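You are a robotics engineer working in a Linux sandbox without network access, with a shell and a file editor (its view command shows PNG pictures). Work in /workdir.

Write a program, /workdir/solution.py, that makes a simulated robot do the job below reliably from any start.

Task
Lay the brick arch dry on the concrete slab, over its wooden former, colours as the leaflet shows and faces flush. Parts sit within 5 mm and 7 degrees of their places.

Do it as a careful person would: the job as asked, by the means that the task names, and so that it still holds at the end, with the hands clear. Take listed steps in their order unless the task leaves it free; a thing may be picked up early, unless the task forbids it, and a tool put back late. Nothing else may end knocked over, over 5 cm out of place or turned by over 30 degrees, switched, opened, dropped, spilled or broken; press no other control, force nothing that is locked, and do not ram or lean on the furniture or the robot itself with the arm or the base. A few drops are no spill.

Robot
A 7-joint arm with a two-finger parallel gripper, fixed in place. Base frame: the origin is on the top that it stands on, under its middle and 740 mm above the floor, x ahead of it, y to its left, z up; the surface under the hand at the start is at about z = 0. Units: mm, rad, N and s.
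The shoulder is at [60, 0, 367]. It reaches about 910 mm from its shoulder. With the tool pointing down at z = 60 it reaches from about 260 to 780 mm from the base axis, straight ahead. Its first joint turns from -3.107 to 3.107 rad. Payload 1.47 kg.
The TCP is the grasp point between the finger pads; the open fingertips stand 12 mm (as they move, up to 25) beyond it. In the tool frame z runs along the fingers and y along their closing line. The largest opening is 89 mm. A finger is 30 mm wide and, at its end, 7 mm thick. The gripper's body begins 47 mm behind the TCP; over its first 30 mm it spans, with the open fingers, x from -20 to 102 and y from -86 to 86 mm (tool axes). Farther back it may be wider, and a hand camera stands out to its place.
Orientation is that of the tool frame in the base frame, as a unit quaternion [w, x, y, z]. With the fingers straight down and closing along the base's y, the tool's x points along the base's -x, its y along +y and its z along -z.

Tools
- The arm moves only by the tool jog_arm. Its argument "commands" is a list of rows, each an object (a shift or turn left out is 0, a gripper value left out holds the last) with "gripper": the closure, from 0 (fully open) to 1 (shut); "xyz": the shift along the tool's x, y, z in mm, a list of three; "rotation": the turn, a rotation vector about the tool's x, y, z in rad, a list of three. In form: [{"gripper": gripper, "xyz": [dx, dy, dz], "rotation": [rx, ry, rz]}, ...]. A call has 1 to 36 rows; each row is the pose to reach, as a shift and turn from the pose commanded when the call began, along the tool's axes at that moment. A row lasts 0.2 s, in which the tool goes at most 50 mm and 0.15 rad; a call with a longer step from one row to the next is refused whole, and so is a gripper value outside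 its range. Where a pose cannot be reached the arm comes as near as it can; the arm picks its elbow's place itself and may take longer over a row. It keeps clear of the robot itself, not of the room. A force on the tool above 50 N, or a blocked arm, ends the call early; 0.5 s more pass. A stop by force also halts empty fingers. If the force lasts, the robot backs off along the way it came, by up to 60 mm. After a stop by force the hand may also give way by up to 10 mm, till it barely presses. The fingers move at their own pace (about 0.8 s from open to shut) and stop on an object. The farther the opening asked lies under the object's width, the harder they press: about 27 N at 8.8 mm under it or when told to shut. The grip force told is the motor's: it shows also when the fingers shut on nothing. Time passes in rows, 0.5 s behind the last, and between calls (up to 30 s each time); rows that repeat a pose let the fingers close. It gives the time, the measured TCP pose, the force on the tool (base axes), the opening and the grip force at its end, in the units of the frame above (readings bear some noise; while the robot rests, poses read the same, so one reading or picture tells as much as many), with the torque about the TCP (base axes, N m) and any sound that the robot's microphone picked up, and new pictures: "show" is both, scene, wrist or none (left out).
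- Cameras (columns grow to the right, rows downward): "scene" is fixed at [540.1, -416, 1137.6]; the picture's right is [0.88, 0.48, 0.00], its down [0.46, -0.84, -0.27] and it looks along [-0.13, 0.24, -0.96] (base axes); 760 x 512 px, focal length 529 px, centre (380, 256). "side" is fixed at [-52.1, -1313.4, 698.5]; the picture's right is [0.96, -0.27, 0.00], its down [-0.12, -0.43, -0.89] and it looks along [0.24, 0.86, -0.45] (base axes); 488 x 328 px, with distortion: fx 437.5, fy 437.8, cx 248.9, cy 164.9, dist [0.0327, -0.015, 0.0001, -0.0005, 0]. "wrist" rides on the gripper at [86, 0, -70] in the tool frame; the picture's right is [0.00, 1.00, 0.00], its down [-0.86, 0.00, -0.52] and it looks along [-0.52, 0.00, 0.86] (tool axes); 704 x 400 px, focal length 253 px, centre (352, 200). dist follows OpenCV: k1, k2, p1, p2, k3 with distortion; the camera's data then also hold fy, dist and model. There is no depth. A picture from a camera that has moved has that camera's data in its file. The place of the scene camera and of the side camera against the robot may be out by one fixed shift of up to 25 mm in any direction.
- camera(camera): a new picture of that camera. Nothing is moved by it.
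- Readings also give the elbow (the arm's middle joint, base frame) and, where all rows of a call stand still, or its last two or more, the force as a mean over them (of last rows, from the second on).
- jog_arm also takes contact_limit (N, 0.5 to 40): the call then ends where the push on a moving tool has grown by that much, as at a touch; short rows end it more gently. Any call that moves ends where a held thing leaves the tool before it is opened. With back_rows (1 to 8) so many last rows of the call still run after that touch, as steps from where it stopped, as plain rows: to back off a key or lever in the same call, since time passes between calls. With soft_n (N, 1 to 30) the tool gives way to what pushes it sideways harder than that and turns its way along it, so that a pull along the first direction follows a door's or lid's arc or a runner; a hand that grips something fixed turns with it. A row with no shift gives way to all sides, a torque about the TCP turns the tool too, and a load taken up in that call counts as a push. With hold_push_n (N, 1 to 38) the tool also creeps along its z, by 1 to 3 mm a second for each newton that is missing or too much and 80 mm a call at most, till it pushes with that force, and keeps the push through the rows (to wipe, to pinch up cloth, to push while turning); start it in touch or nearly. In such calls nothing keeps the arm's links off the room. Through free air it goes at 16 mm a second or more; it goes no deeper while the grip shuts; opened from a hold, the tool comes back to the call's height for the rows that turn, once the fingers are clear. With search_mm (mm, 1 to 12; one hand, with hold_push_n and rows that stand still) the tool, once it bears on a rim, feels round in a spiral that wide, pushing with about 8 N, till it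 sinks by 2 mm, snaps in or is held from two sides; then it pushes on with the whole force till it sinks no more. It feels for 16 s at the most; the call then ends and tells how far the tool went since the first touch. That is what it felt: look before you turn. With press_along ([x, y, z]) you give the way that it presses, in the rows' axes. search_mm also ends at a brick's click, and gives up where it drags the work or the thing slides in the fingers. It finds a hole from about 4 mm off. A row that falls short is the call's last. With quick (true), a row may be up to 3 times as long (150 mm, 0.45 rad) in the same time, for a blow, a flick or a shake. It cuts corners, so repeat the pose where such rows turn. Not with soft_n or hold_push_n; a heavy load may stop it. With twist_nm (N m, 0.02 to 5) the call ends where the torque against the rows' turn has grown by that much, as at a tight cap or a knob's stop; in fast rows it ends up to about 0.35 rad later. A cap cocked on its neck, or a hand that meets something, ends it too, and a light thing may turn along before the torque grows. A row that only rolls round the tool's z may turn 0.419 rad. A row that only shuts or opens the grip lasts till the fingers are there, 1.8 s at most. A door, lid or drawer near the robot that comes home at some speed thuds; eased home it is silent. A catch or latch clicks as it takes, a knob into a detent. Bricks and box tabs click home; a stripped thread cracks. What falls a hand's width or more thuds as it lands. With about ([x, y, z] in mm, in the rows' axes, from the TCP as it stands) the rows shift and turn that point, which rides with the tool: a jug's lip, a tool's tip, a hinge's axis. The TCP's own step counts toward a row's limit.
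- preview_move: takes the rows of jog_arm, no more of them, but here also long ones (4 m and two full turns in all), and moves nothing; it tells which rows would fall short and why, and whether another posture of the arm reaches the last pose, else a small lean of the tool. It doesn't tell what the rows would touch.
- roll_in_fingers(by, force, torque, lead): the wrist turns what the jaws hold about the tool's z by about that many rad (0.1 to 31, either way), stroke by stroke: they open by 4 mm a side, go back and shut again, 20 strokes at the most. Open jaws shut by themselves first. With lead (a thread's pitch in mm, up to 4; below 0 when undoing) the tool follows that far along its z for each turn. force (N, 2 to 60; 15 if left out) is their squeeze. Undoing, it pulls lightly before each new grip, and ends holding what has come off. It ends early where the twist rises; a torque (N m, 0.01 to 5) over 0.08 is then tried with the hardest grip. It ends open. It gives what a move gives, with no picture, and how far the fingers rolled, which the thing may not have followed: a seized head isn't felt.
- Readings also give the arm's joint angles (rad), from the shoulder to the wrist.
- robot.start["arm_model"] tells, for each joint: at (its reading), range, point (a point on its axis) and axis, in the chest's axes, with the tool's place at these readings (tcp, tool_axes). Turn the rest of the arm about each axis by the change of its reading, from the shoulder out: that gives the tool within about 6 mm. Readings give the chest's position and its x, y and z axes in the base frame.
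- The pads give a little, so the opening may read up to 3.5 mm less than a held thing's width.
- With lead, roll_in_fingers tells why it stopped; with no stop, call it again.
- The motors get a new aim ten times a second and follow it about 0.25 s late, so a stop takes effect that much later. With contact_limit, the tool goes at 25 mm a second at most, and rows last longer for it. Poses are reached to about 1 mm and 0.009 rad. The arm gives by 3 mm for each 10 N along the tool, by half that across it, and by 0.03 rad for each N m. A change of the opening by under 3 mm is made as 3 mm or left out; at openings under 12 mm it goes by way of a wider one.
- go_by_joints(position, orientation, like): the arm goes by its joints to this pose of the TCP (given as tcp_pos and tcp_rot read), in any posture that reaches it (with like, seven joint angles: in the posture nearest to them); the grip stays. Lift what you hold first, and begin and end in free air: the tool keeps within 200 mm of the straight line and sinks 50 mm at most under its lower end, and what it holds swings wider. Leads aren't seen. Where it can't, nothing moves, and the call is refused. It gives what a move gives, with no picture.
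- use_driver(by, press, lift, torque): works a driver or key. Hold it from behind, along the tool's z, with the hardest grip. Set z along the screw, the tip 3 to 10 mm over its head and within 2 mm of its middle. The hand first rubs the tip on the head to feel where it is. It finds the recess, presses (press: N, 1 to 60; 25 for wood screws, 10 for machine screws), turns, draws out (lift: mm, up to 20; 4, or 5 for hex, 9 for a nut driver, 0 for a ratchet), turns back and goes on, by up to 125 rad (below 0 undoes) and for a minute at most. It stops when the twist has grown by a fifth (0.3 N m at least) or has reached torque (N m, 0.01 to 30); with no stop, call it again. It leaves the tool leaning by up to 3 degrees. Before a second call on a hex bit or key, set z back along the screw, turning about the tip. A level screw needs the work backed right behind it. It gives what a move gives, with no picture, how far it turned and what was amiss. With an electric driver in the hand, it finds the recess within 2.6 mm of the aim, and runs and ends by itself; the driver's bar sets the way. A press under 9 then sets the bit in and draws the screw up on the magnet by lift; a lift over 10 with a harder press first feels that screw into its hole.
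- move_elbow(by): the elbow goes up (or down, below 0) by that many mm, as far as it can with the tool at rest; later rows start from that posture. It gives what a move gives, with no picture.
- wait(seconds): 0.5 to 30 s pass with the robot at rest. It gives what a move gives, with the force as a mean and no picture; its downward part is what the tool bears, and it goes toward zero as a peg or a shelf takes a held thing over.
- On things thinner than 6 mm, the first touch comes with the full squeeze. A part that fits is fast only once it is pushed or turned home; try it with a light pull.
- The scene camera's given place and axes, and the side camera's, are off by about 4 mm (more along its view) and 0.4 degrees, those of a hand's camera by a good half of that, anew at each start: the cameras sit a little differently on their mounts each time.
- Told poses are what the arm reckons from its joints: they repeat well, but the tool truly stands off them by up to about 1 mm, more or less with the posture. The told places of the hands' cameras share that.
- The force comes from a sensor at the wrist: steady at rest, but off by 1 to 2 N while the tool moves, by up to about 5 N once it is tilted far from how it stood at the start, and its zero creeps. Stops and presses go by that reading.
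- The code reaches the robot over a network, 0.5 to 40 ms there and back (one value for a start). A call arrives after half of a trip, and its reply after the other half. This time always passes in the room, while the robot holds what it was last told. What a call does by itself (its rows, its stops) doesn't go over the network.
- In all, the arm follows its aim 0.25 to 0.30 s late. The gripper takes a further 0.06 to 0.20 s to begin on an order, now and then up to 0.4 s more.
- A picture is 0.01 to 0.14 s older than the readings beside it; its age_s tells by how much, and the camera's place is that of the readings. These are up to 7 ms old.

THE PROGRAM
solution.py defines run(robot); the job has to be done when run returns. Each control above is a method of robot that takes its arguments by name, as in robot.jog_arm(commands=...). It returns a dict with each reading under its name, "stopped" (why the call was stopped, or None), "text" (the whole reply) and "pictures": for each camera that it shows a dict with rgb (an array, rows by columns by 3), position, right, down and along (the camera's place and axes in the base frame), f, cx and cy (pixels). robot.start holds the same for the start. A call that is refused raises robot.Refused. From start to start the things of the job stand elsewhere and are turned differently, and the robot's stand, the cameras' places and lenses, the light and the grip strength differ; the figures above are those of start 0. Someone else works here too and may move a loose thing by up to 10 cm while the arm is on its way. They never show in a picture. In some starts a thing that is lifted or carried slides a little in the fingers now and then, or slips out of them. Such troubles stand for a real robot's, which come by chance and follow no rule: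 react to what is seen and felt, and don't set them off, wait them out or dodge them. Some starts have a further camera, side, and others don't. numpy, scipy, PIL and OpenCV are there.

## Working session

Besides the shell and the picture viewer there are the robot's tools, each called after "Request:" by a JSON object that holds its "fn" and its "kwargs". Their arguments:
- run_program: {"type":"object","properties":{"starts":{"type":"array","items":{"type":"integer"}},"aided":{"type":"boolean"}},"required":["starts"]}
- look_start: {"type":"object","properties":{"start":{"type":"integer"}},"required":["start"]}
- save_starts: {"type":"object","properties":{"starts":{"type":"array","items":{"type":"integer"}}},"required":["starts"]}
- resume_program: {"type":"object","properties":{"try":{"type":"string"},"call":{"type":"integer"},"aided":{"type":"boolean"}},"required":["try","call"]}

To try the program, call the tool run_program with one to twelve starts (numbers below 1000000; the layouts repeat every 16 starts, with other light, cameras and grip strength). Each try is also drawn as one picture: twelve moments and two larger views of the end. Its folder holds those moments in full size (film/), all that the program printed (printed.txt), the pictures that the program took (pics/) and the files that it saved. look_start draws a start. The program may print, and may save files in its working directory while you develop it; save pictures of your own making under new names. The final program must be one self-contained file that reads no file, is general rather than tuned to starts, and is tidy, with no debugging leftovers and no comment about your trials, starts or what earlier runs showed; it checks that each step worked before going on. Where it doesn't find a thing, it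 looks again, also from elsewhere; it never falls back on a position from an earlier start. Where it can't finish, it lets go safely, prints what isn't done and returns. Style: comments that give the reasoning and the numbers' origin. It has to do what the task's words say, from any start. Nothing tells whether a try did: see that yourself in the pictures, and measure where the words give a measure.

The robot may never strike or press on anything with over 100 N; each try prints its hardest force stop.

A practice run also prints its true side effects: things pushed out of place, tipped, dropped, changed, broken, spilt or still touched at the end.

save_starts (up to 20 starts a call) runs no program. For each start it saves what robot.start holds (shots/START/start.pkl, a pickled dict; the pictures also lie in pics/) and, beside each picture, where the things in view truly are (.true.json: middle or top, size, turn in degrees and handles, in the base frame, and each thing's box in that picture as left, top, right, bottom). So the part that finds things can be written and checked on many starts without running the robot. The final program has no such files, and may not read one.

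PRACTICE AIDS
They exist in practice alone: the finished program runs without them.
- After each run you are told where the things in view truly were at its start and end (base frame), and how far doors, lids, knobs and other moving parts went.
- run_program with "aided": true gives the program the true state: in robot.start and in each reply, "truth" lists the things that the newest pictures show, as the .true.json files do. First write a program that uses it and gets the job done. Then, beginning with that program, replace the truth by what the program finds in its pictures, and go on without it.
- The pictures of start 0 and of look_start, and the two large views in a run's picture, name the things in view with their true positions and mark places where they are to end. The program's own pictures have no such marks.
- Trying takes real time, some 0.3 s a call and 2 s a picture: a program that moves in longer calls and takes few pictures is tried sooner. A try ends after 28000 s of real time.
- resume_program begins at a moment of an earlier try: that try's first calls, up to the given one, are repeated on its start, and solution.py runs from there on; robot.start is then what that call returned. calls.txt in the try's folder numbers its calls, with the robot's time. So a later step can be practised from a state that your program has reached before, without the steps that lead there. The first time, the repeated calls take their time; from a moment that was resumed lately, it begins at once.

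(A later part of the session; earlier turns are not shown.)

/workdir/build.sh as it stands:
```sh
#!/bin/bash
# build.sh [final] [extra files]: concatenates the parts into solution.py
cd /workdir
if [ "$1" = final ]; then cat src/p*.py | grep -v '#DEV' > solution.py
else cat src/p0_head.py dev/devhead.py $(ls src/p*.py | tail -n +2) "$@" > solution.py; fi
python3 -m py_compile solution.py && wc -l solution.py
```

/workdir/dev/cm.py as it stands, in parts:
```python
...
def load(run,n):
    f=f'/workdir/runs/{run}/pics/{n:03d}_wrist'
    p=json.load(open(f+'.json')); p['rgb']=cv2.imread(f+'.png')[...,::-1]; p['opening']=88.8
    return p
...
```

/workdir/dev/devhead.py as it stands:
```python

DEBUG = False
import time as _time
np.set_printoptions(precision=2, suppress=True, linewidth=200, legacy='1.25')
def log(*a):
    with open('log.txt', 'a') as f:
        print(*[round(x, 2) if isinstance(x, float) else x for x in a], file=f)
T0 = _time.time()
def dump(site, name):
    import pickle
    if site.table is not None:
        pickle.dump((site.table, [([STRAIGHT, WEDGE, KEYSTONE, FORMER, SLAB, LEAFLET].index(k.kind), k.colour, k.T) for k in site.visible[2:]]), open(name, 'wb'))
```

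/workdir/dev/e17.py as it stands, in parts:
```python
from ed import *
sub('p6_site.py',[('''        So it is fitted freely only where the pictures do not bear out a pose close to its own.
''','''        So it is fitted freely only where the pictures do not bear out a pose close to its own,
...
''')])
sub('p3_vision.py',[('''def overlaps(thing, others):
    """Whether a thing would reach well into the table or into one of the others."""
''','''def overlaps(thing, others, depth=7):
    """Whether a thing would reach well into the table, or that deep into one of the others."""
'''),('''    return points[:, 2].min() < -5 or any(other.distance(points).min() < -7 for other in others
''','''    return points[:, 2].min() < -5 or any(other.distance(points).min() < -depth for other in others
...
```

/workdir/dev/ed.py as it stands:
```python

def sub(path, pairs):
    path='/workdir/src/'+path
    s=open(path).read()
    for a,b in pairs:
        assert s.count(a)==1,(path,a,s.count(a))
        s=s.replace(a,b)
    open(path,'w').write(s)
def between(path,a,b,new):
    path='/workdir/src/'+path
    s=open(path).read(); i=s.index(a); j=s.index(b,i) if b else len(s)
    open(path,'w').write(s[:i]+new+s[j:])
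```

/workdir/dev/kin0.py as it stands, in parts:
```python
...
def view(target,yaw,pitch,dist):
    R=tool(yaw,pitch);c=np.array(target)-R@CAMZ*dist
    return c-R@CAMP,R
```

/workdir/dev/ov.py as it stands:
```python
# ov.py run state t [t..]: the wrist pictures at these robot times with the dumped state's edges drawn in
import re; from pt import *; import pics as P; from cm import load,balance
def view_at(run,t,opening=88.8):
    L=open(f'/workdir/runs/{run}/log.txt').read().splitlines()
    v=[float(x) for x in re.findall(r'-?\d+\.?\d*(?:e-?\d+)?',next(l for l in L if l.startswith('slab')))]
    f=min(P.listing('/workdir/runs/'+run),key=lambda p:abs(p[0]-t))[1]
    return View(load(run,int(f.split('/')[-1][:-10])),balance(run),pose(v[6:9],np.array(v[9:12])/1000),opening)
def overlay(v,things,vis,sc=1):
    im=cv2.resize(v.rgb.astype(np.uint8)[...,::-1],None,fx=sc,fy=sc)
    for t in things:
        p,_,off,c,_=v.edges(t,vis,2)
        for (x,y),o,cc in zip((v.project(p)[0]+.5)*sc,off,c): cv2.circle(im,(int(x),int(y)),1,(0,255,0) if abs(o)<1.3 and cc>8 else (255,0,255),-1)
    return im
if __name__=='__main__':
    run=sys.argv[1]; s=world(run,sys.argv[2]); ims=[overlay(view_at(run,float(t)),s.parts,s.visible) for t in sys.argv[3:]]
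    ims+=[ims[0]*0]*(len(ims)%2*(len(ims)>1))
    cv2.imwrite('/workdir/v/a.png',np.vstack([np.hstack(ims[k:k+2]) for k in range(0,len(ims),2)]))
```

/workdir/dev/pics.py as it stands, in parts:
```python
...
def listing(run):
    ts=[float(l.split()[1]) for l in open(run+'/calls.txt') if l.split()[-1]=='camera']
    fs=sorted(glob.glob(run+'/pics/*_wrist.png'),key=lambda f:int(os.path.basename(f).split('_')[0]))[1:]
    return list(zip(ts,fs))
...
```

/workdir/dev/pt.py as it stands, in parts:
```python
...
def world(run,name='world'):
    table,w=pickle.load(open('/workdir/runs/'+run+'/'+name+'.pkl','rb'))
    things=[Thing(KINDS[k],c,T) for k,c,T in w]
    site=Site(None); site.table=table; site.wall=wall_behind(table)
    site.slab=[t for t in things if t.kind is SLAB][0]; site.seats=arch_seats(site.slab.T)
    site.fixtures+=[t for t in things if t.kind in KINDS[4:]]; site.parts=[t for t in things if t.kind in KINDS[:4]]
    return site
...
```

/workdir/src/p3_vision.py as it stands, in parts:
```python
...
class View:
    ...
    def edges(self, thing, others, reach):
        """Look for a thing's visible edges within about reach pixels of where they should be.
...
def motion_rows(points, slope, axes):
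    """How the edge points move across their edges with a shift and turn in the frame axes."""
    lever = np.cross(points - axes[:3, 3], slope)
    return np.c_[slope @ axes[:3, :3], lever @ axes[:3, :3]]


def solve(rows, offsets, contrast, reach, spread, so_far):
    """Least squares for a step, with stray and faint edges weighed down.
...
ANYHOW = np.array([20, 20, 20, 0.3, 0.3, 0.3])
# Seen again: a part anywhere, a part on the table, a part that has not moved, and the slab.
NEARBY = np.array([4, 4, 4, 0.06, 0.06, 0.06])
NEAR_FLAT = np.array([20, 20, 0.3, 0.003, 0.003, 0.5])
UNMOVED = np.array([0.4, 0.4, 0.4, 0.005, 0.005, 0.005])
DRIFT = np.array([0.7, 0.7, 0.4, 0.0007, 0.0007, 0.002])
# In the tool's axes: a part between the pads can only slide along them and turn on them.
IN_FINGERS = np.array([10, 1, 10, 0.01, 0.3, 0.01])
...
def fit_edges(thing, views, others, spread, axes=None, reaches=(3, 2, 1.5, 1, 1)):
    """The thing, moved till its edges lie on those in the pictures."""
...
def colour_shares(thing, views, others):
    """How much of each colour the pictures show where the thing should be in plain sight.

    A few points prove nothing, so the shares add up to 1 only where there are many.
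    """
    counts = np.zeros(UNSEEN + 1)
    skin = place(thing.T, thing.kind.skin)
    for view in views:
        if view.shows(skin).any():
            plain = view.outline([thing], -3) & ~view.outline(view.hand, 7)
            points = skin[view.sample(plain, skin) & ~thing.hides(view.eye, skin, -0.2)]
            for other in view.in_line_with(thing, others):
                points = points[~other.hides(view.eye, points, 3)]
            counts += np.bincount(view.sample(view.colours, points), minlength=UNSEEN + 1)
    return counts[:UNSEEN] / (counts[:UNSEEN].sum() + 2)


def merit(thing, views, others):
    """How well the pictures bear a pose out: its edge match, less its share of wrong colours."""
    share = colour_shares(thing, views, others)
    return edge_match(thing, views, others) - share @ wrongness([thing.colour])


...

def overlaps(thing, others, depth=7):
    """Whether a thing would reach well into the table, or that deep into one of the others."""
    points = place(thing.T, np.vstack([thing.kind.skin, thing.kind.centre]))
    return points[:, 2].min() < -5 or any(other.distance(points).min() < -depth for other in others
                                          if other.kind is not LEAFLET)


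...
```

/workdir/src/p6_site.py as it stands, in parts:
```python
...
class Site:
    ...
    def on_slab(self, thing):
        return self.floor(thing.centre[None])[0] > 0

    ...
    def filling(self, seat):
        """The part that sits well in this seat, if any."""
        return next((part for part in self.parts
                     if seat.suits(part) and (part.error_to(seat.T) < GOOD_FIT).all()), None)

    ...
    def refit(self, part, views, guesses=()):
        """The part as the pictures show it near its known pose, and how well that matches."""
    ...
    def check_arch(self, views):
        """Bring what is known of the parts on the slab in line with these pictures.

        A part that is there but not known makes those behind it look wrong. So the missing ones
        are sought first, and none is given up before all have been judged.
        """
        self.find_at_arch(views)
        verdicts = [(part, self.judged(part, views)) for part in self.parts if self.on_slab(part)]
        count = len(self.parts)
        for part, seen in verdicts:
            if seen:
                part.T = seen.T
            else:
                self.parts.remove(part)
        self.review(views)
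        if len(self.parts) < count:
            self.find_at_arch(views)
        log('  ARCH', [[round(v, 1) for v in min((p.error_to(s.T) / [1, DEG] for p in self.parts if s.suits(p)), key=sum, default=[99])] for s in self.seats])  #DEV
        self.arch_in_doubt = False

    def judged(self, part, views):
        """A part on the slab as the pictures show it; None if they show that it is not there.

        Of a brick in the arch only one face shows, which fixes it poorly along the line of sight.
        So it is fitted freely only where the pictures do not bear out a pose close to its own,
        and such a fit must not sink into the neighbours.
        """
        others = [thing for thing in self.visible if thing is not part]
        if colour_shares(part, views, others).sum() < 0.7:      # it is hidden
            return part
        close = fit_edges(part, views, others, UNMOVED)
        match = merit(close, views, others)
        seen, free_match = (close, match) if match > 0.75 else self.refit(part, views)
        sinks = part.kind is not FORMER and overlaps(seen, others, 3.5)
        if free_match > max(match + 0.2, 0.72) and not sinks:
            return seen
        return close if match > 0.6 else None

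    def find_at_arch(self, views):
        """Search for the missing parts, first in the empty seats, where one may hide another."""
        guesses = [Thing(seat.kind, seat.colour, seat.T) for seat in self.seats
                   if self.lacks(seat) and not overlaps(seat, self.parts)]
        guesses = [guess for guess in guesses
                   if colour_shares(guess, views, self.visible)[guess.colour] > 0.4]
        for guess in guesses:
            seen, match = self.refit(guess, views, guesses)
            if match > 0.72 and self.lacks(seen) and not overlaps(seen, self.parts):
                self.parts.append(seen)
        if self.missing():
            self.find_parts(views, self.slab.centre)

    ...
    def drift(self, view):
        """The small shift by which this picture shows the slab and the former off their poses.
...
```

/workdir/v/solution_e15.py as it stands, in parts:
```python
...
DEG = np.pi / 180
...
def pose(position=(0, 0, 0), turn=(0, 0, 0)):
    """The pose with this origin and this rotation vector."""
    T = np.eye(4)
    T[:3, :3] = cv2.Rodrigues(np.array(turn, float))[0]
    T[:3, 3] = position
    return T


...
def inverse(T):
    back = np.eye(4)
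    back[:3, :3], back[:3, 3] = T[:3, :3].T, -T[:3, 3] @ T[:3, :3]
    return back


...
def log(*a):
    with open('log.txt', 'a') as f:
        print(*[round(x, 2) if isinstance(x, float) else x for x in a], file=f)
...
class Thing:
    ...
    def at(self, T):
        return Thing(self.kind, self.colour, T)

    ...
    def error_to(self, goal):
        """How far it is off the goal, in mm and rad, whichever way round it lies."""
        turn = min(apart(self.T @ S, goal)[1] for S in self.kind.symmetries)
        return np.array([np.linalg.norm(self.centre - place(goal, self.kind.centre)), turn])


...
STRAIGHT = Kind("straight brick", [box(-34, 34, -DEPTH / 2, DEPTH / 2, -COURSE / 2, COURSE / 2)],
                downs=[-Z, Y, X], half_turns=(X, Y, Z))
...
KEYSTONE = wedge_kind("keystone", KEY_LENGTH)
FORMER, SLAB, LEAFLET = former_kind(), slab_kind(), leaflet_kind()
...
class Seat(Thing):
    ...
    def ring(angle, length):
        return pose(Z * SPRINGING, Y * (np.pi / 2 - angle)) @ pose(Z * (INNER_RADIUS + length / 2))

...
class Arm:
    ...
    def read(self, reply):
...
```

View /workdir/v/a.png

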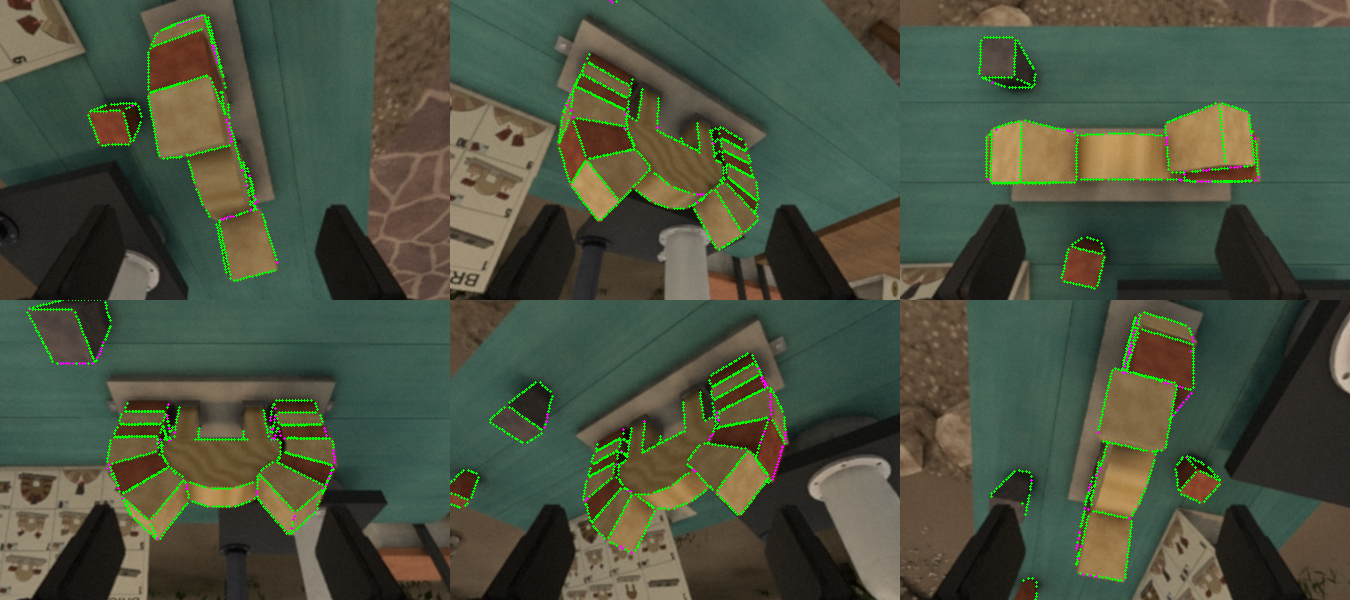

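```bash
cd /workdir/dev; cat > t14.py <<'E'
# final inspections: close fit vs fit along the bed, as known and with the belief put off by 5 mm
from ov import *
rng=np.random.default_rng(0); R=[]
for run in [os.path.basename(r) for a in sys.argv[3:] for r in sorted(glob.glob('/workdir/runs/'+a))][int(sys.argv[1])::int(sys.argv[2])]:
    if 'arch is laid' not in open(f'/workdir/runs/{run}/printed.txt').read(): continue
    L=open(f'/workdir/runs/{run}/log.txt').read().splitlines(); t=0; tl=0
    for l in L:
        w=l.split()
        if w and w[0]=='jog': t=float(w[2] if w[1]=='swing' else w[1])
        if w and w[0]=='LAID': tl=t
    st=max(glob.glob(f'/workdir/runs/{run}/state*.pkl'),key=lambda f:int(f.split('state')[-1][:-4]))
    s=world(run,os.path.basename(st)[:-4]); [p for p in s.parts if p.kind is KEYSTONE][0].T=s.seats[15].T
    views=[view_at(run,t) for t,f in P.listing('/workdir/runs/'+run) if t>tl+1.5]
    for k in range(1,16):
        p0=s.filling(s.seats[k]); o=[t for t in s.visible if t is not p0]
        if p0 is None: continue
        n=Z if p0.kind is STRAIGHT else X
        for trial,off in enumerate((0*X,(X+Z-n)*rng.choice([-5,5]),Y*rng.choice([-5,5]))):
            if trial==1 and k==15: continue
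            p=p0.at(p0.T@pose(off))
            cl=fit_edges(p,views,o,UNMOVED)
            res=[merit(cl,views,o)]
            for sp in (np.r_[4-3.3*n,.01+.05*n],np.r_[3-2.6*n,.005+.04*n]):
                sl=fit_edges(p,views,o,sp,p.T@pose(p.kind.centre),reaches=(5,3,2,1.5,1))
                res+=[merit(sl,views,o),*(sl.error_to(p0.T)/[1,DEG]),*(sl.error_to(s.seats[k].T)/[1,DEG])]
            R.append([int(run.split('start')[1]),len(views),k,trial,cl.error_to(p0.T)[0],*res])
np.save(f'/workdir/v/t14_{sys.argv[1]}.npy',np.array(R))
E
(OMP_NUM_THREADS=1 timeout 570 python3 t14.py 0 2 '015*' '017*' '014*' & OMP_NUM_THREADS=1 timeout 570 python3 t14.py 1 2 '015*' '017*' '014*'; wait); python3 - <<'E'
import numpy as np
np.set_printoptions(precision=2,suppress=True,linewidth=200)
R=np.vstack([np.load(f'/workdir/v/t14_{k}.npy') for k in (0,1)])
pc=lambda a:np.percentile(a,[0,1,10,50,90,99,100])
for tr in range(3):
    r=R[R[:,3]==tr]; print('trial',tr,len(r),'close match',pc(r[:,5]),'close err',pc(r[:,4]))
    for j in (6,11):
        print('   gain',pc(r[:,j]-r[:,5]),'err',pc(r[:,j+1]),'deg',pc(r[:,j+2]))
        if tr==0:
            bad=(r[:,j+3]>3.8)|(r[:,j+4]>5.5); print('   off seat',bad.sum(),(r[bad][:,[0,1,2,5,j,j+3,j+4]]))
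        else: print('   detected with gain .05/.1/.15/.2:',[((r[:,j]-r[:,5]>g)&(r[:,j]>.72)&(r[:,j+1]<2.5)).mean().round(2) for g in (.05,.1,.15,.2)],'old',((r[:,5]<.75)&(r[:,j]-r[:,5]>.2)).mean())
E
```

```text
trial 0 405 close match [0.75 0.8  0.87 0.93 0.97 0.98 0.98] close err [0.06 0.2  0.33 0.76 1.37 2.03 2.58]
   gain [-0.07 -0.05 -0.01  0.    0.05  0.1   0.16] err [0.13 0.29 0.65 1.18 1.91 2.8  3.18] deg [0.06 0.1  0.28 0.65 1.15 1.97 2.19]
   off seat 1 [[414.     6.     7.     0.97   0.96   4.13   0.23]]
   gain [-0.15 -0.05 -0.02  0.    0.03  0.09  0.16] err [0.07 0.27 0.53 1.07 1.84 2.86 3.12] deg [0.03 0.05 0.17 0.44 0.93 1.68 2.07]
   off seat 1 [[414.     6.     7.     0.97   0.96   4.06   0.19]]
trial 1 378 close match [0.44 0.54 0.65 0.75 0.89 0.98 0.98] close err [0.68 1.3  2.29 4.77 5.05 5.16 5.23]
   gain [-0.04 -0.01  0.05  0.18  0.31  0.42  0.51] err [0.16 0.3  0.64 1.18 1.97 2.94 7.34] deg [0.08 0.13 0.29 0.66 1.16 1.98 2.18]
   detected with gain .05/.1/.15/.2: [np.float64(0.88), np.float64(0.76), np.float64(0.6), np.float64(0.38)] old 0.373015873015873
   gain [-0.04 -0.01  0.05  0.17  0.3   0.42  0.44] err [0.06 0.3  0.48 1.07 1.91 2.98 7.22] deg [0.03 0.06 0.18 0.44 0.91 1.7  2.06]
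   detected with gain .05/.1/.15/.2: [np.float64(0.88), np.float64(0.75), np.float64(0.57), np.float64(0.37)] old 0.35978835978835977
trial 2 405 close match [0.2  0.28 0.45 0.61 0.8  0.94 0.98] close err [1.31 1.63 2.89 3.87 4.87 5.08 5.41]
   gain [-0.    0.02  0.14  0.33  0.47  0.64  0.68] err [0.19 0.3  0.64 1.25 2.03 2.84 3.29] deg [0.07 0.12 0.29 0.66 1.18 2.   2.19]
   detected with gain .05/.1/.15/.2: [np.float64(0.94), np.float64(0.91), np.float64(0.86), np.float64(0.78)] old 0.7851851851851852
   gain [-0.01  0.03  0.14  0.33  0.47  0.64  0.68] err [0.07 0.27 0.54 1.11 1.91 2.92 3.24] deg [0.03 0.06 0.18 0.45 0.95 1.77 2.29]
   detected with gain .05/.1/.15/.2: [np.float64(0.94), np.float64(0.91), np.float64(0.86), np.float64(0.79)] old 0.7802469135802469
```

```bash
cd /workdir/dev; python3 - <<'E'
s=open('t14.py').read()
s=s.replace("    for k in range(1,16):","""    raw=views; views2=[copy.copy(v) for v in views]; views3=[copy.copy(v) for v in views]
    for v in views2: v.camera=inverse(s.drift(v))@v.camera
    for v in views3:
        th=[s.slab]+[p for p in s.parts if s.on_slab(p)]; so=np.zeros(6); c0=v.camera
        for reach in (3,2,1.5,1):
            pts,sl,off,con,_=map(np.concatenate,zip(*(v.edges(t,s.visible,reach) for t in th)))
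            so=so+solve(-motion_rows(pts,sl,v.camera),off,con,reach,np.array([.7]*3+[.002]*3),so); v.camera=c0@pose(so[:3],so[3:])
    for k in range(1,16):""")
s=s.replace("""            for sp in (np.r_[4-3.3*n,.01+.05*n],np.r_[3-2.6*n,.005+.04*n]):
""","""            for views in (views2,views3):
                sp=np.r_[3-2.6*n,.005+.04*n]
""").replace("cl=fit_edges(p,views,o,UNMOVED)","views=views3; cl=fit_edges(p,views,o,UNMOVED)")
open('t14.py','w').write(s)
E
(OMP_NUM_THREADS=1 timeout 570 python3 t14.py 0 2 '015*' '017*' '014*' & OMP_NUM_THREADS=1 timeout 570 python3 t14.py 1 2 '015*' '017*' '014*'; wait); cat > t14b.py <<'E'
import numpy as np
np.set_printoptions(precision=2,suppress=True,linewidth=200,legacy='1.25')
R=np.vstack([np.load(f'/workdir/v/t14_{k}.npy') for k in (0,1)])
pc=lambda a:np.percentile(a,[0,1,10,50,90,99,100])
for tr in range(3):
    r=R[R[:,3]==tr]; print('trial',tr,len(r),'close match',pc(r[:,5]),'close err',pc(r[:,4]))
    for j in (6,11):
        print('   match',pc(r[:,j])[:4],'gain',pc(r[:,j]-r[:,5]),'err',pc(r[:,j+1]),'deg',pc(r[:,j+2])[3:],'seat',pc(r[:,j+3])[3:])
E
python3 t14b.py
```

```text
trial 0 405 close match [0.79 0.82 0.87 0.94 0.97 0.98 0.99] close err [0.04 0.13 0.23 0.49 0.95 1.71 2.68]
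   match [0.81 0.83 0.88 0.94] gain [-0.1  -0.07 -0.03  0.    0.04  0.07  0.13] err [0.07 0.24 0.46 0.99 1.7  2.6  3.18] deg [0.44 0.87 1.61 2.12] seat [1.13 1.89 2.59 3.73]
   match [0.8  0.84 0.89 0.94] gain [-0.05 -0.03 -0.01  0.    0.02  0.09  0.1 ] err [0.07 0.13 0.32 0.69 1.4  2.19 3.08] deg [0.41 0.81 1.33 2.17] seat [1.11 1.8  2.69 3.53]
trial 1 378 close match [0.49 0.58 0.66 0.76 0.88 0.97 0.98] close err [0.86 1.07 2.08 4.68 5.05 5.18 5.3 ]
   match [0.78 0.82 0.88 0.94] gain [-0.03 -0.01  0.05  0.18  0.28  0.37  0.42] err [0.07 0.21 0.47 0.97 1.66 3.02 6.69] deg [0.44 0.91 1.51 2.11] seat [1.11 1.97 3.69 7.09]
   match [0.8  0.84 0.89 0.94] gain [-0.01  0.    0.06  0.17  0.28  0.37  0.46] err [0.06 0.16 0.33 0.69 1.44 2.5  7.17] deg [0.43 0.82 1.36 2.16] seat [1.12 1.91 3.12 7.62]
trial 2 405 close match [0.3  0.38 0.46 0.63 0.82 0.96 0.97] close err [0.95 1.13 2.68 3.7  4.89 5.14 5.33]
   match [0.58 0.76 0.88 0.94] gain [-0.04 -0.    0.1   0.3   0.46  0.55  0.62] err [0.13 0.22 0.48 1.02 1.84 2.95 3.65] deg [0.44 0.95 1.63 3.35] seat [1.15 2.   3.05 3.93]
   match [0.67 0.75 0.88 0.94] gain [-0.02  0.    0.1   0.31  0.46  0.56  0.63] err [0.07 0.15 0.32 0.69 1.49 2.81 3.81] deg [0.42 0.83 1.49 2.68] seat [1.13 1.89 3.01 4.07]
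```

```bash
cd /workdir/dev; cat > e18.py <<'E'
from ed import *
between('p6_site.py','    def judged(self, part, views):','    def find_at_arch(self','''    def judged(self, part, views):
        """A part on the slab as the pictures show it; None if they show that it is not there.

        Of a brick in the arch only one face shows, which fixes it poorly. So it is first fitted
        as if it could only slide on its bed. From this far, shifts under 2 mm may be mere noise.
        """
        others = [thing for thing in self.visible if thing is not part]
        if colour_shares(part, views, others).sum() < 0.7:      # it is hidden
            return part
        slid = fit_edges(part, views, others, ON_BED if part.kind in (STRAIGHT, FORMER) else ON_FLANK,
                         part.T @ pose(part.kind.centre), reaches=(5, 3, 2, 1.5, 1))
        match = merit(slid, views, others)
        if match < 0.75:
            seen, free_match = self.refit(part, views)
            if free_match > max(match + 0.15, 0.72):
                return seen
        if match > 0.6:
            return slid if (slid.error_to(part.T) > (2, 2 * DEG)).any() else part
        return None

''')
sub('p6_site.py',[('''        self.find_at_arch(views)
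        verdicts''','''        for view in views:
            view.camera = inverse(self.drift(view)) @ view.camera
        self.find_at_arch(views)
        verdicts''')])
sub('p3_vision.py',[('''def overlaps(thing, others, depth=7):
    """Whether a thing would reach well into the table, or that deep into one of the others."""
''','''def overlaps(thing, others):
    """Whether a thing would reach well into the table or into one of the others."""
'''),('''.min() < -depth for other''','''.min() < -7 for other'''),
('''# Seen again: a part anywhere, a part on the table, a part that has not moved, and the slab.
''','''# Seen again: a part anywhere, a part on the table, and the slab.
'''),('''UNMOVED = np.array([0.4, 0.4, 0.4, 0.005, 0.005, 0.005])
''',''),('''# In the tool's axes: a part''','''# In its own axes: a brick in a pier, and a wedge in the ring.
ON_BED = np.array([3, 3, 0.4, 0.005, 0.005, 0.045])
ON_FLANK = np.array([0.4, 3, 3, 0.045, 0.005, 0.005])
# In the tool's axes: a part''')])
E
python3 e18.py; cd ..; ./build.sh; cd dev; python3 t12.py 2413 at '018_start500' | grep -v drift| cut -c1-150; python3 t12.py 1163 at '018_start504' | grep -v drift| cut -c1-250 | tail -22
(OMP_NUM_THREADS=1 timeout 500 python3 t12.py 0 2 '018*' '016*' '017*' '015*' > ../v/t12a.txt 2>&1 & OMP_NUM_THREADS=1 timeout 500 python3 t12.py 1 2 '018*' '016*' '017*' '015*' > ../v/t12b.txt 2>&1; wait); cat ../v/t12a.txt ../v/t12b.txt | wc -l; sort ../v/t12a.txt ../v/t12b.txt | grep '<<<\|Error' | cut -c10-160
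```

```text
2190 solution.py
guess ('straight brick', 3, array([ 422., -164.,   15.]), array([ 0., -0.,  1.]), 1.0) 0.97 False
found 16 missing
  ARCH [[1.0, 0.1], [2.5, 4.6], [2.5, 1.2], [2.1, 3.4], [2.0, 1.1], [0.8, 0.3], [59.1, 1.2], [189.8, 4.7], [365.0, 102.6], [255.2, 75.9], [286.1, 75.9
018_start500 2413 before 6 16 then 6 16 now 6 16  [('red straight brick', [422.0, -164.0, 15.0])] 1
  refit beige wedge brick [318.42 129.05 202.86] moved [13.11 -3.07 -1.3 ] 4.625912130179108 match 0.9596375617792421 False
  ARCH [[1.3, 0.1], [2.6, 0.6], [1.6, 0.4], [1.9, 1.2], [1.3, 0.9], [1.6, 4.0], [5.4, 0.7], [3.5, 2.2], [6.8, 1.4], [2.3, 1.5], [3.8, 0.4], [1.9, 0.7], [13.5, 4.6], [84.9, 40.3], [85.1, 40.1], [306.2, 89.7]]
018_start504 1163 before 12 16 then 4 16 now 9 16 <<< [('beige wedge brick', [318.0, 129.0, 203.0])] 3
122
301 1412 before 11 16 then 10 16 now 11 16 <<< [('beige wedge brick', [489.0, 65.0, 200.0])] 1
301 1772 before 11 16 then 6 11 now 7 14 <<< [('beige wedge brick', [512.0, 60.0, 198.0])] 15
301 1932 before 6 12 then 6 13 now 6 14 <<< [('red straight brick', [523.0, 92.0, 32.0]), ('beige wedge brick', [197.0, -301.0, 21.0]), ('beige straigh
301 2203 before 9 16 then 6 13 now 8 16 <<< [('beige wedge brick', [540.0, 113.0, 130.0])] 8
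301 2482 before 6 14 then 6 15 now 6 16 <<< [('red straight brick', [522.0, 90.0, 33.0]), ('beige straight brick', [520.0, 91.0, 65.0]), ('beige wedge 
301 445 before 6 16 then 4 15 now 4 16 <<< [('red straight brick', [339.0, -99.0, 95.0]), ('red straight brick', [348.0, -83.0, 32.0])] 5
302 1087 before 10 16 then 7 16 now 10 16 <<< [('red wedge brick', [293.0, 315.0, 170.0])] 3
302 1355 before 10 16 then 8 15 now 6 15 <<< [] 1
302 377 before 3 16 then 2 16 now 2 15 <<< [] 4
305 1058 before 9 16 then 0 11 now 0 15 <<< [('beige wedge brick', [67.0, -428.0, 21.0])] 26
305 1209 before 0 11 then 0 11 now 0 14 <<< [('red straight brick', [305.0, 231.0, 36.0]), ('beige straight brick', [303.0, 229.0, 68.0]), ('red wedge 
305 549 before 9 16 then 5 16 now 8 16 <<< [('red wedge brick', [307.0, 4.0, 171.0])] 1
306 462 before 6 16 then - 15 now 6 15 <<< [] 1
307 1066 before 9 15 then 6 15 now 8 15 <<< [('beige wedge brick', [355.0, -94.0, 133.0])] 7
307 748 before 10 16 then 8 16 now 9 16 <<< [('red wedge brick', [360.0, -72.0, 171.0])] 1
309 114 before 0 16 then - 15 now 0 15 <<< [] 0
411 542 before 12 16 then - 15 now 12 15 <<< [] 1
499 306 before 3 15 then - 14 now 3 14 <<< [] 1
500 2115 before 7 16 then 3 14 now 6 16 <<< [('beige wedge brick', [669.0, 59.0, 21.0])] 3
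500 2455 before 6 16 then - 15 now 6 15 <<< [] 1
500 481 before 3 16 then 3 15 now 3 16 <<< [('beige straight brick', [395.0, 116.0, 25.0])] 1
503 1644 before 15 16 then - 0 now 16 16 <<< [('grey keystone', [307.0, 213.0, 244.0])] 2
504 1163 before 12 16 then 4 16 now 9 16 <<< [('beige wedge brick', [318.0, 129.0, 203.0])] 3
504 1877 before 8 15 then 8 16 now 8 15 <<< [('beige wedge brick', [346.0, -158.0, 21.0]), ('beige wedge brick', [442.0, -209.0, 21.0])] 5
504 426 before 3 16 then 3 15 now 3 16 <<< [('beige straight brick', [307.0, 455.0, 32.0])] 4
507 117 before 0 16 then - 15 now 0 15 <<< [] 0
509 1534 before 6 16 then 4 16 now 6 16 <<< [('red straight brick', [728.0, 84.0, 15.0])] 1
509 1984 before 7 16 then 5 16 now 7 16 <<< [('beige wedge brick', [508.0, -238.0, 25.0])] 1
509 2223 before 7 16 then 7 16 now 7 15 <<< [('beige wedge brick', [573.0, -155.0, 21.0])] 1
509 2544 before 7 15 then 7 16 now 6 15 <<< [('beige wedge brick', [307.0, -285.0, 21.0]), ('beige wedge brick', [374.0, -300.0, 25.0])] 2
509 969 before 4 16 then 3 14 now 3 16 <<< [('beige straight brick', [494.0, 98.0, 66.0])] 5
```

```bash
cd /workdir; ./build.sh; cp solution.py v/solution_e18.py; cd dev; python3 t12.py 2544 at '018_start509' | grep -v drift | cut -c1-220 | tail -8; python3 t12.py 1355 at '016_start302' | grep -v drift | cut -c1-220 | tail -12
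```

```text
2190 solution.py
guess ('wedge brick', 2, array([ 307., -285.,   21.]), array([-0.98,  0.  ,  0.17]), 1.0) 0.92 False
found 15 missing beige wedge brick
  gone beige wedge brick [ 363.22 -269.12   24.95] [0.37 0.   0.62 0.  ]
guess ('wedge brick', 2, array([ 371., -308.,   21.]), array([-0.98,  0.  ,  0.17]), 0.94) 0.56 False
guess ('wedge brick', 2, array([ 374., -300.,   25.]), array([-0., -1.,  0.]), 1.0) 0.96 False
found 15 missing beige wedge brick
  ARCH [[1.4, 0.2], [1.7, 1.3], [1.2, 1.0], [1.4, 1.7], [1.2, 0.9], [4.5, 1.0], [1.2, 0.8], [217.9, 102.9], [442.0, 47.2], [328.2, 25.2], [249.9, 79.5], [291.8, 91.1], [428.8, 61.2], [402.9, 58.1], [332.1, 58.1], [438.7,
018_start509 2544 before 7 15 then 7 16 now 6 15 <<< [('beige wedge brick', [307.0, -285.0, 21.0]), ('beige wedge brick', [374.0, -300.0, 25.0])] 2
found 15 missing red wedge brick
  refit beige straight brick [302.82 335.19  66.92] moved [-1.57  3.99  3.47] 8.795922082798187 match 0.7799274486094318 False
  ARCH [[0.8, 0.4], [2.7, 1.2], [3.9, 2.4], [1.7, 0.9], [7.7, 2.8], [2.7, 3.2], [6.2, 4.6], [3.2, 2.5], [7.2, 5.3], [1.4, 0.9], [217.1, 88.8], [85.9, 39.4], [86.7, 40.7], [84.1, 40.2], [156.8, 80.1], [557.9, 52.7]]
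016_start302 1355 before 10 16 then 8 15 now 6 15 <<< [] 1
```

View /workdir/v/a.png

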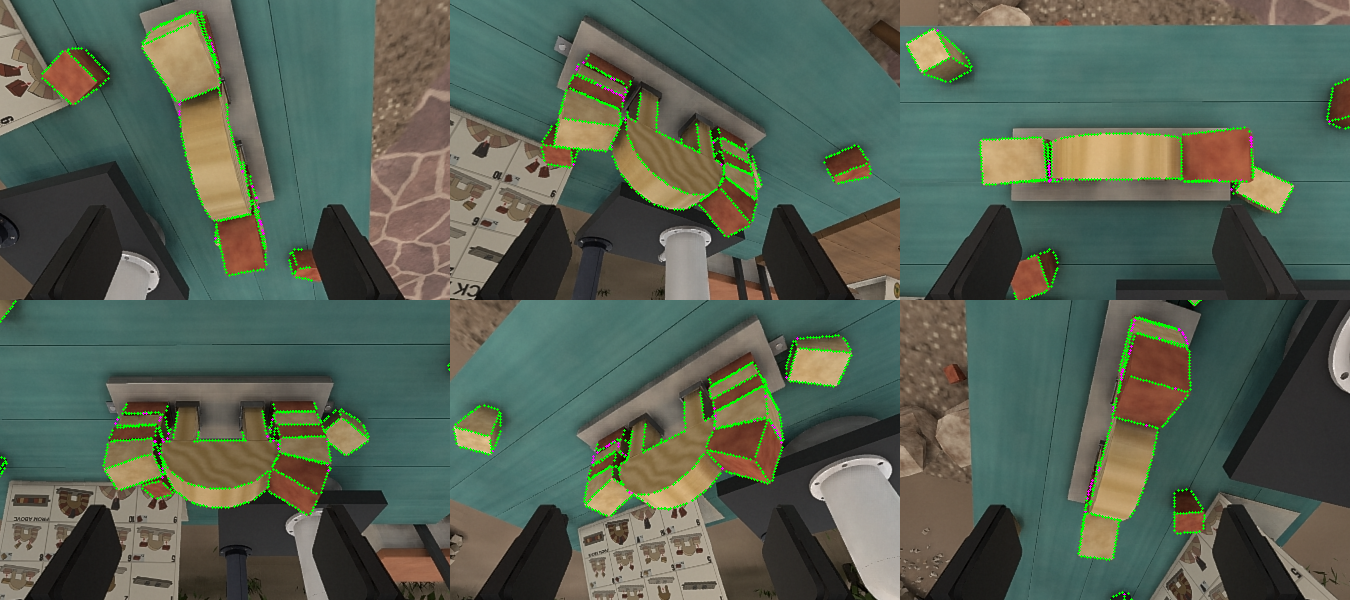

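```bash
cd /workdir; awk 'length>100 && !/#DEV/ {print FILENAME":"FNR": "$0}' src/*.py
```

```text
src/p2_parts.py:142: SORTS = [(BEIGE, [FORMER]), (RED, [STRAIGHT, WEDGE]), (BEIGE, [STRAIGHT, WEDGE]), (GREY, [KEYSTONE])]
src/p2_parts.py:148: COLUMN = Thing(Kind("column", [box(8, 112, -52, 52, 112, 430), box(-130, -66, 128, 192, 101, 1200)]),
src/p3_vision.py:362:                                  for a in range(0, 180 if twofold else 360, 15 if size < 80 else 10)])
src/p3_vision.py:370:                 trials.append((kind, poses, centres, evidence.score(kind, poses, int(size / 25) + 2)))
src/p3_vision.py:381:             near = (np.linalg.norm(centres - spot, axis=1) < 0.7 * size) & (scores > 0.6 * max(tops))
src/p4_motion.py:27:     return [items[k] for k in np.linspace(0, len(items) - 1, min(len(items), count)).round().astype(int)]
src/p5_plan.py:206:         end, grasp, cost = ends[index // len(grasps)], grasps[index % len(grasps)], costs.flat[index]
src/p5_plan.py:210:             gaps = np.array([at_pick(grasp), least(put_gap(end, inverse(grasp.T), grasp.width, others))])
src/p6_site.py:205:                 if wanted() and len(alike) > sum(seat.suits(p) for seat in self.seats for p in alike[:1]):
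src/p6_site.py:207:                     self.parts += search(views, self.visible, self.table, wanted()[:1], colour, self.floor)
src/p6_site.py:228:             trials = [fit_from(pose(part.centre + (x, y, 0), Z * turn) @ shifted(start, -part.centre))
src/p6_site.py:306:         slid = fit_edges(part, views, others, ON_BED if part.kind in (STRAIGHT, FORMER) else ON_FLANK,
src/p7_work.py:106:                       or first([part], lambda part: move_to_turn(part, seat, things, site.table, self.barred))
src/p7_work.py:141:         if route(shifted(grasp.on(part), way_off(part)[-1]), None, offered(seat) @ grasp.T, grasp.width,
src/p7_work.py:142:                  part.at(inverse(grasp.T)), [t for t in self.site.obstacles if t is not part], self.site.table):
src/p7_work.py:205:             arrived = site.go_over(offered(seat) @ inverse(site.held.T), [end, end @ pose(-Z * HOVER)])
src/p7_work.py:270:             arm.follow([shifted(arm.aim, 3 * seat.way_out), shifted(arm.aim, ease + 3 * seat.way_out)])
```

```bash
cd /workdir; cat dev/ed.py; grep -v "^    jog" runs/018_start510/log.txt | cut -c1-170 | tail -32; cat runs/018_start510/printed.txt | head -5
```

```text
def sub(path, pairs):
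    path='/workdir/src/'+path
    s=open(path).read()
    for a,b in pairs:
        assert s.count(a)==1,(path,a,s.count(a))
        s=s.replace(a,b)
    open(path,'w').write(s)
def between(path,a,b,new):
    path='/workdir/src/'+path
    s=open(path).read(); i=s.index(a); j=s.index(b,i) if b else len(s)
    open(path,'w').write(s[:i]+new+s[j:])
MOVE 0 wooden former [411.65 -92.94 102.65] -> [305.15 193.37 122.49] cost 0.2 w 44.0 lean 0 0 real 2915.89
  refit wooden former [410.75 -91.21 102.72] moved [-0.9   1.74  0.07] 0.08 match 0.97 True
  held [0.35 0.21 0.69] [0.07 0.02 0.07] match 0.97
  slid? [0.15 0.12] match 0.96 0.96
  drift [-1.21 -0.13 -0.08] [-0.    0.03  0.13] 0.9
  at [-0.11 -0.02 17.83] 0.31 F [-0.5 -0.1  0.9]
  slid? [0.16 0.05] match 0.96 0.97
  at [-2.71  0.58 17.73] 0.26 F [-0.1 -0.2  0.4]
  slid? [0.18 0.1 ] match 0.97 0.96
  at [ 2.93  0.72 17.33] 0.19 F [0.  0.  0.3]
  slid? [0.26 0.09] match 0.96 0.96
  at [-5.87  0.9  17.33] 0.19 F [-0.3 -0.2  0.6]
  slid? [0.24 0.09] match 0.95 0.93
  at [ 6.23  0.72 17.34] 0.19 F [-0.5 -0.3  0.9]
  slid? [0.28 0.1 ] match 0.92 0.92
  outcome blocked
  held [ 0.17  0.08 -0.28] [-0.04 -0.01 -0.01] match 0.92
  held [-0.14  0.05 -0.01] [-0.05  0.01 -0.03] match 0.91
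  set down -0.79 [-0.2  0.4 -2.4] True
  outcome seated
  refit wooden former [  81.21 -362.07  102.64] moved [-0.01  0.15  0.43] 0.25 match 0.97 True
  LAID []
  ARCH [[599.2, 48.2], [155.1, 79.5], [228.6, 79.5], [244.0, 7.8], [110.8, 7.8], [173.1, 79.5], [241.2, 79.5], [183.2, 16.5], [148.7, 33.2], [240.5, 61.0], [344.7, 38.1],
MOVE 0 wooden former [  81.21 -362.07  102.64] -> [305.15 193.37 122.49] cost 0.4 w 44.0 lean 0 0 real 2993.52
  refit wooden former [  82.44 -361.39  102.84] moved [1.23 0.69 0.2 ] 0.1 match 0.96 True
  INJECT swing [ 395.09 -150.8   201.04]
  DROPPED [304.98 193.27 202.24]
  ARCH [[99], [155.1, 79.5], [228.6, 79.5], [244.0, 7.8], [110.8, 7.8], [173.1, 79.5], [241.2, 79.5], [183.2, 16.5], [148.7, 33.2], [240.5, 61.0], [344.7, 38.1], [257.7, 
found 16 missing
MOVE 0 wooden former [208.59 -49.87  36.83] -> [ 331. -362.   22.] cost 2.78 w 30.0 lean 16 30 real 3033.4
  refit wooden former [209.05 -47.8   31.27] moved [ 0.45  2.07 -5.56] 8.17 match 0.96 False
end 3041.36 43.4
Stopped: a wooden former lies in the way and cannot be taken.
Not laid: wooden former, red straight brick, red straight brick, beige straight brick, beige straight brick, red straight brick, red straight brick, beige wedge brick, beige wedge brick, red wedge brick, red wedge brick, beige wedge brick, beige wedge brick, red wedge brick, red wedge brick, grey keystone
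```

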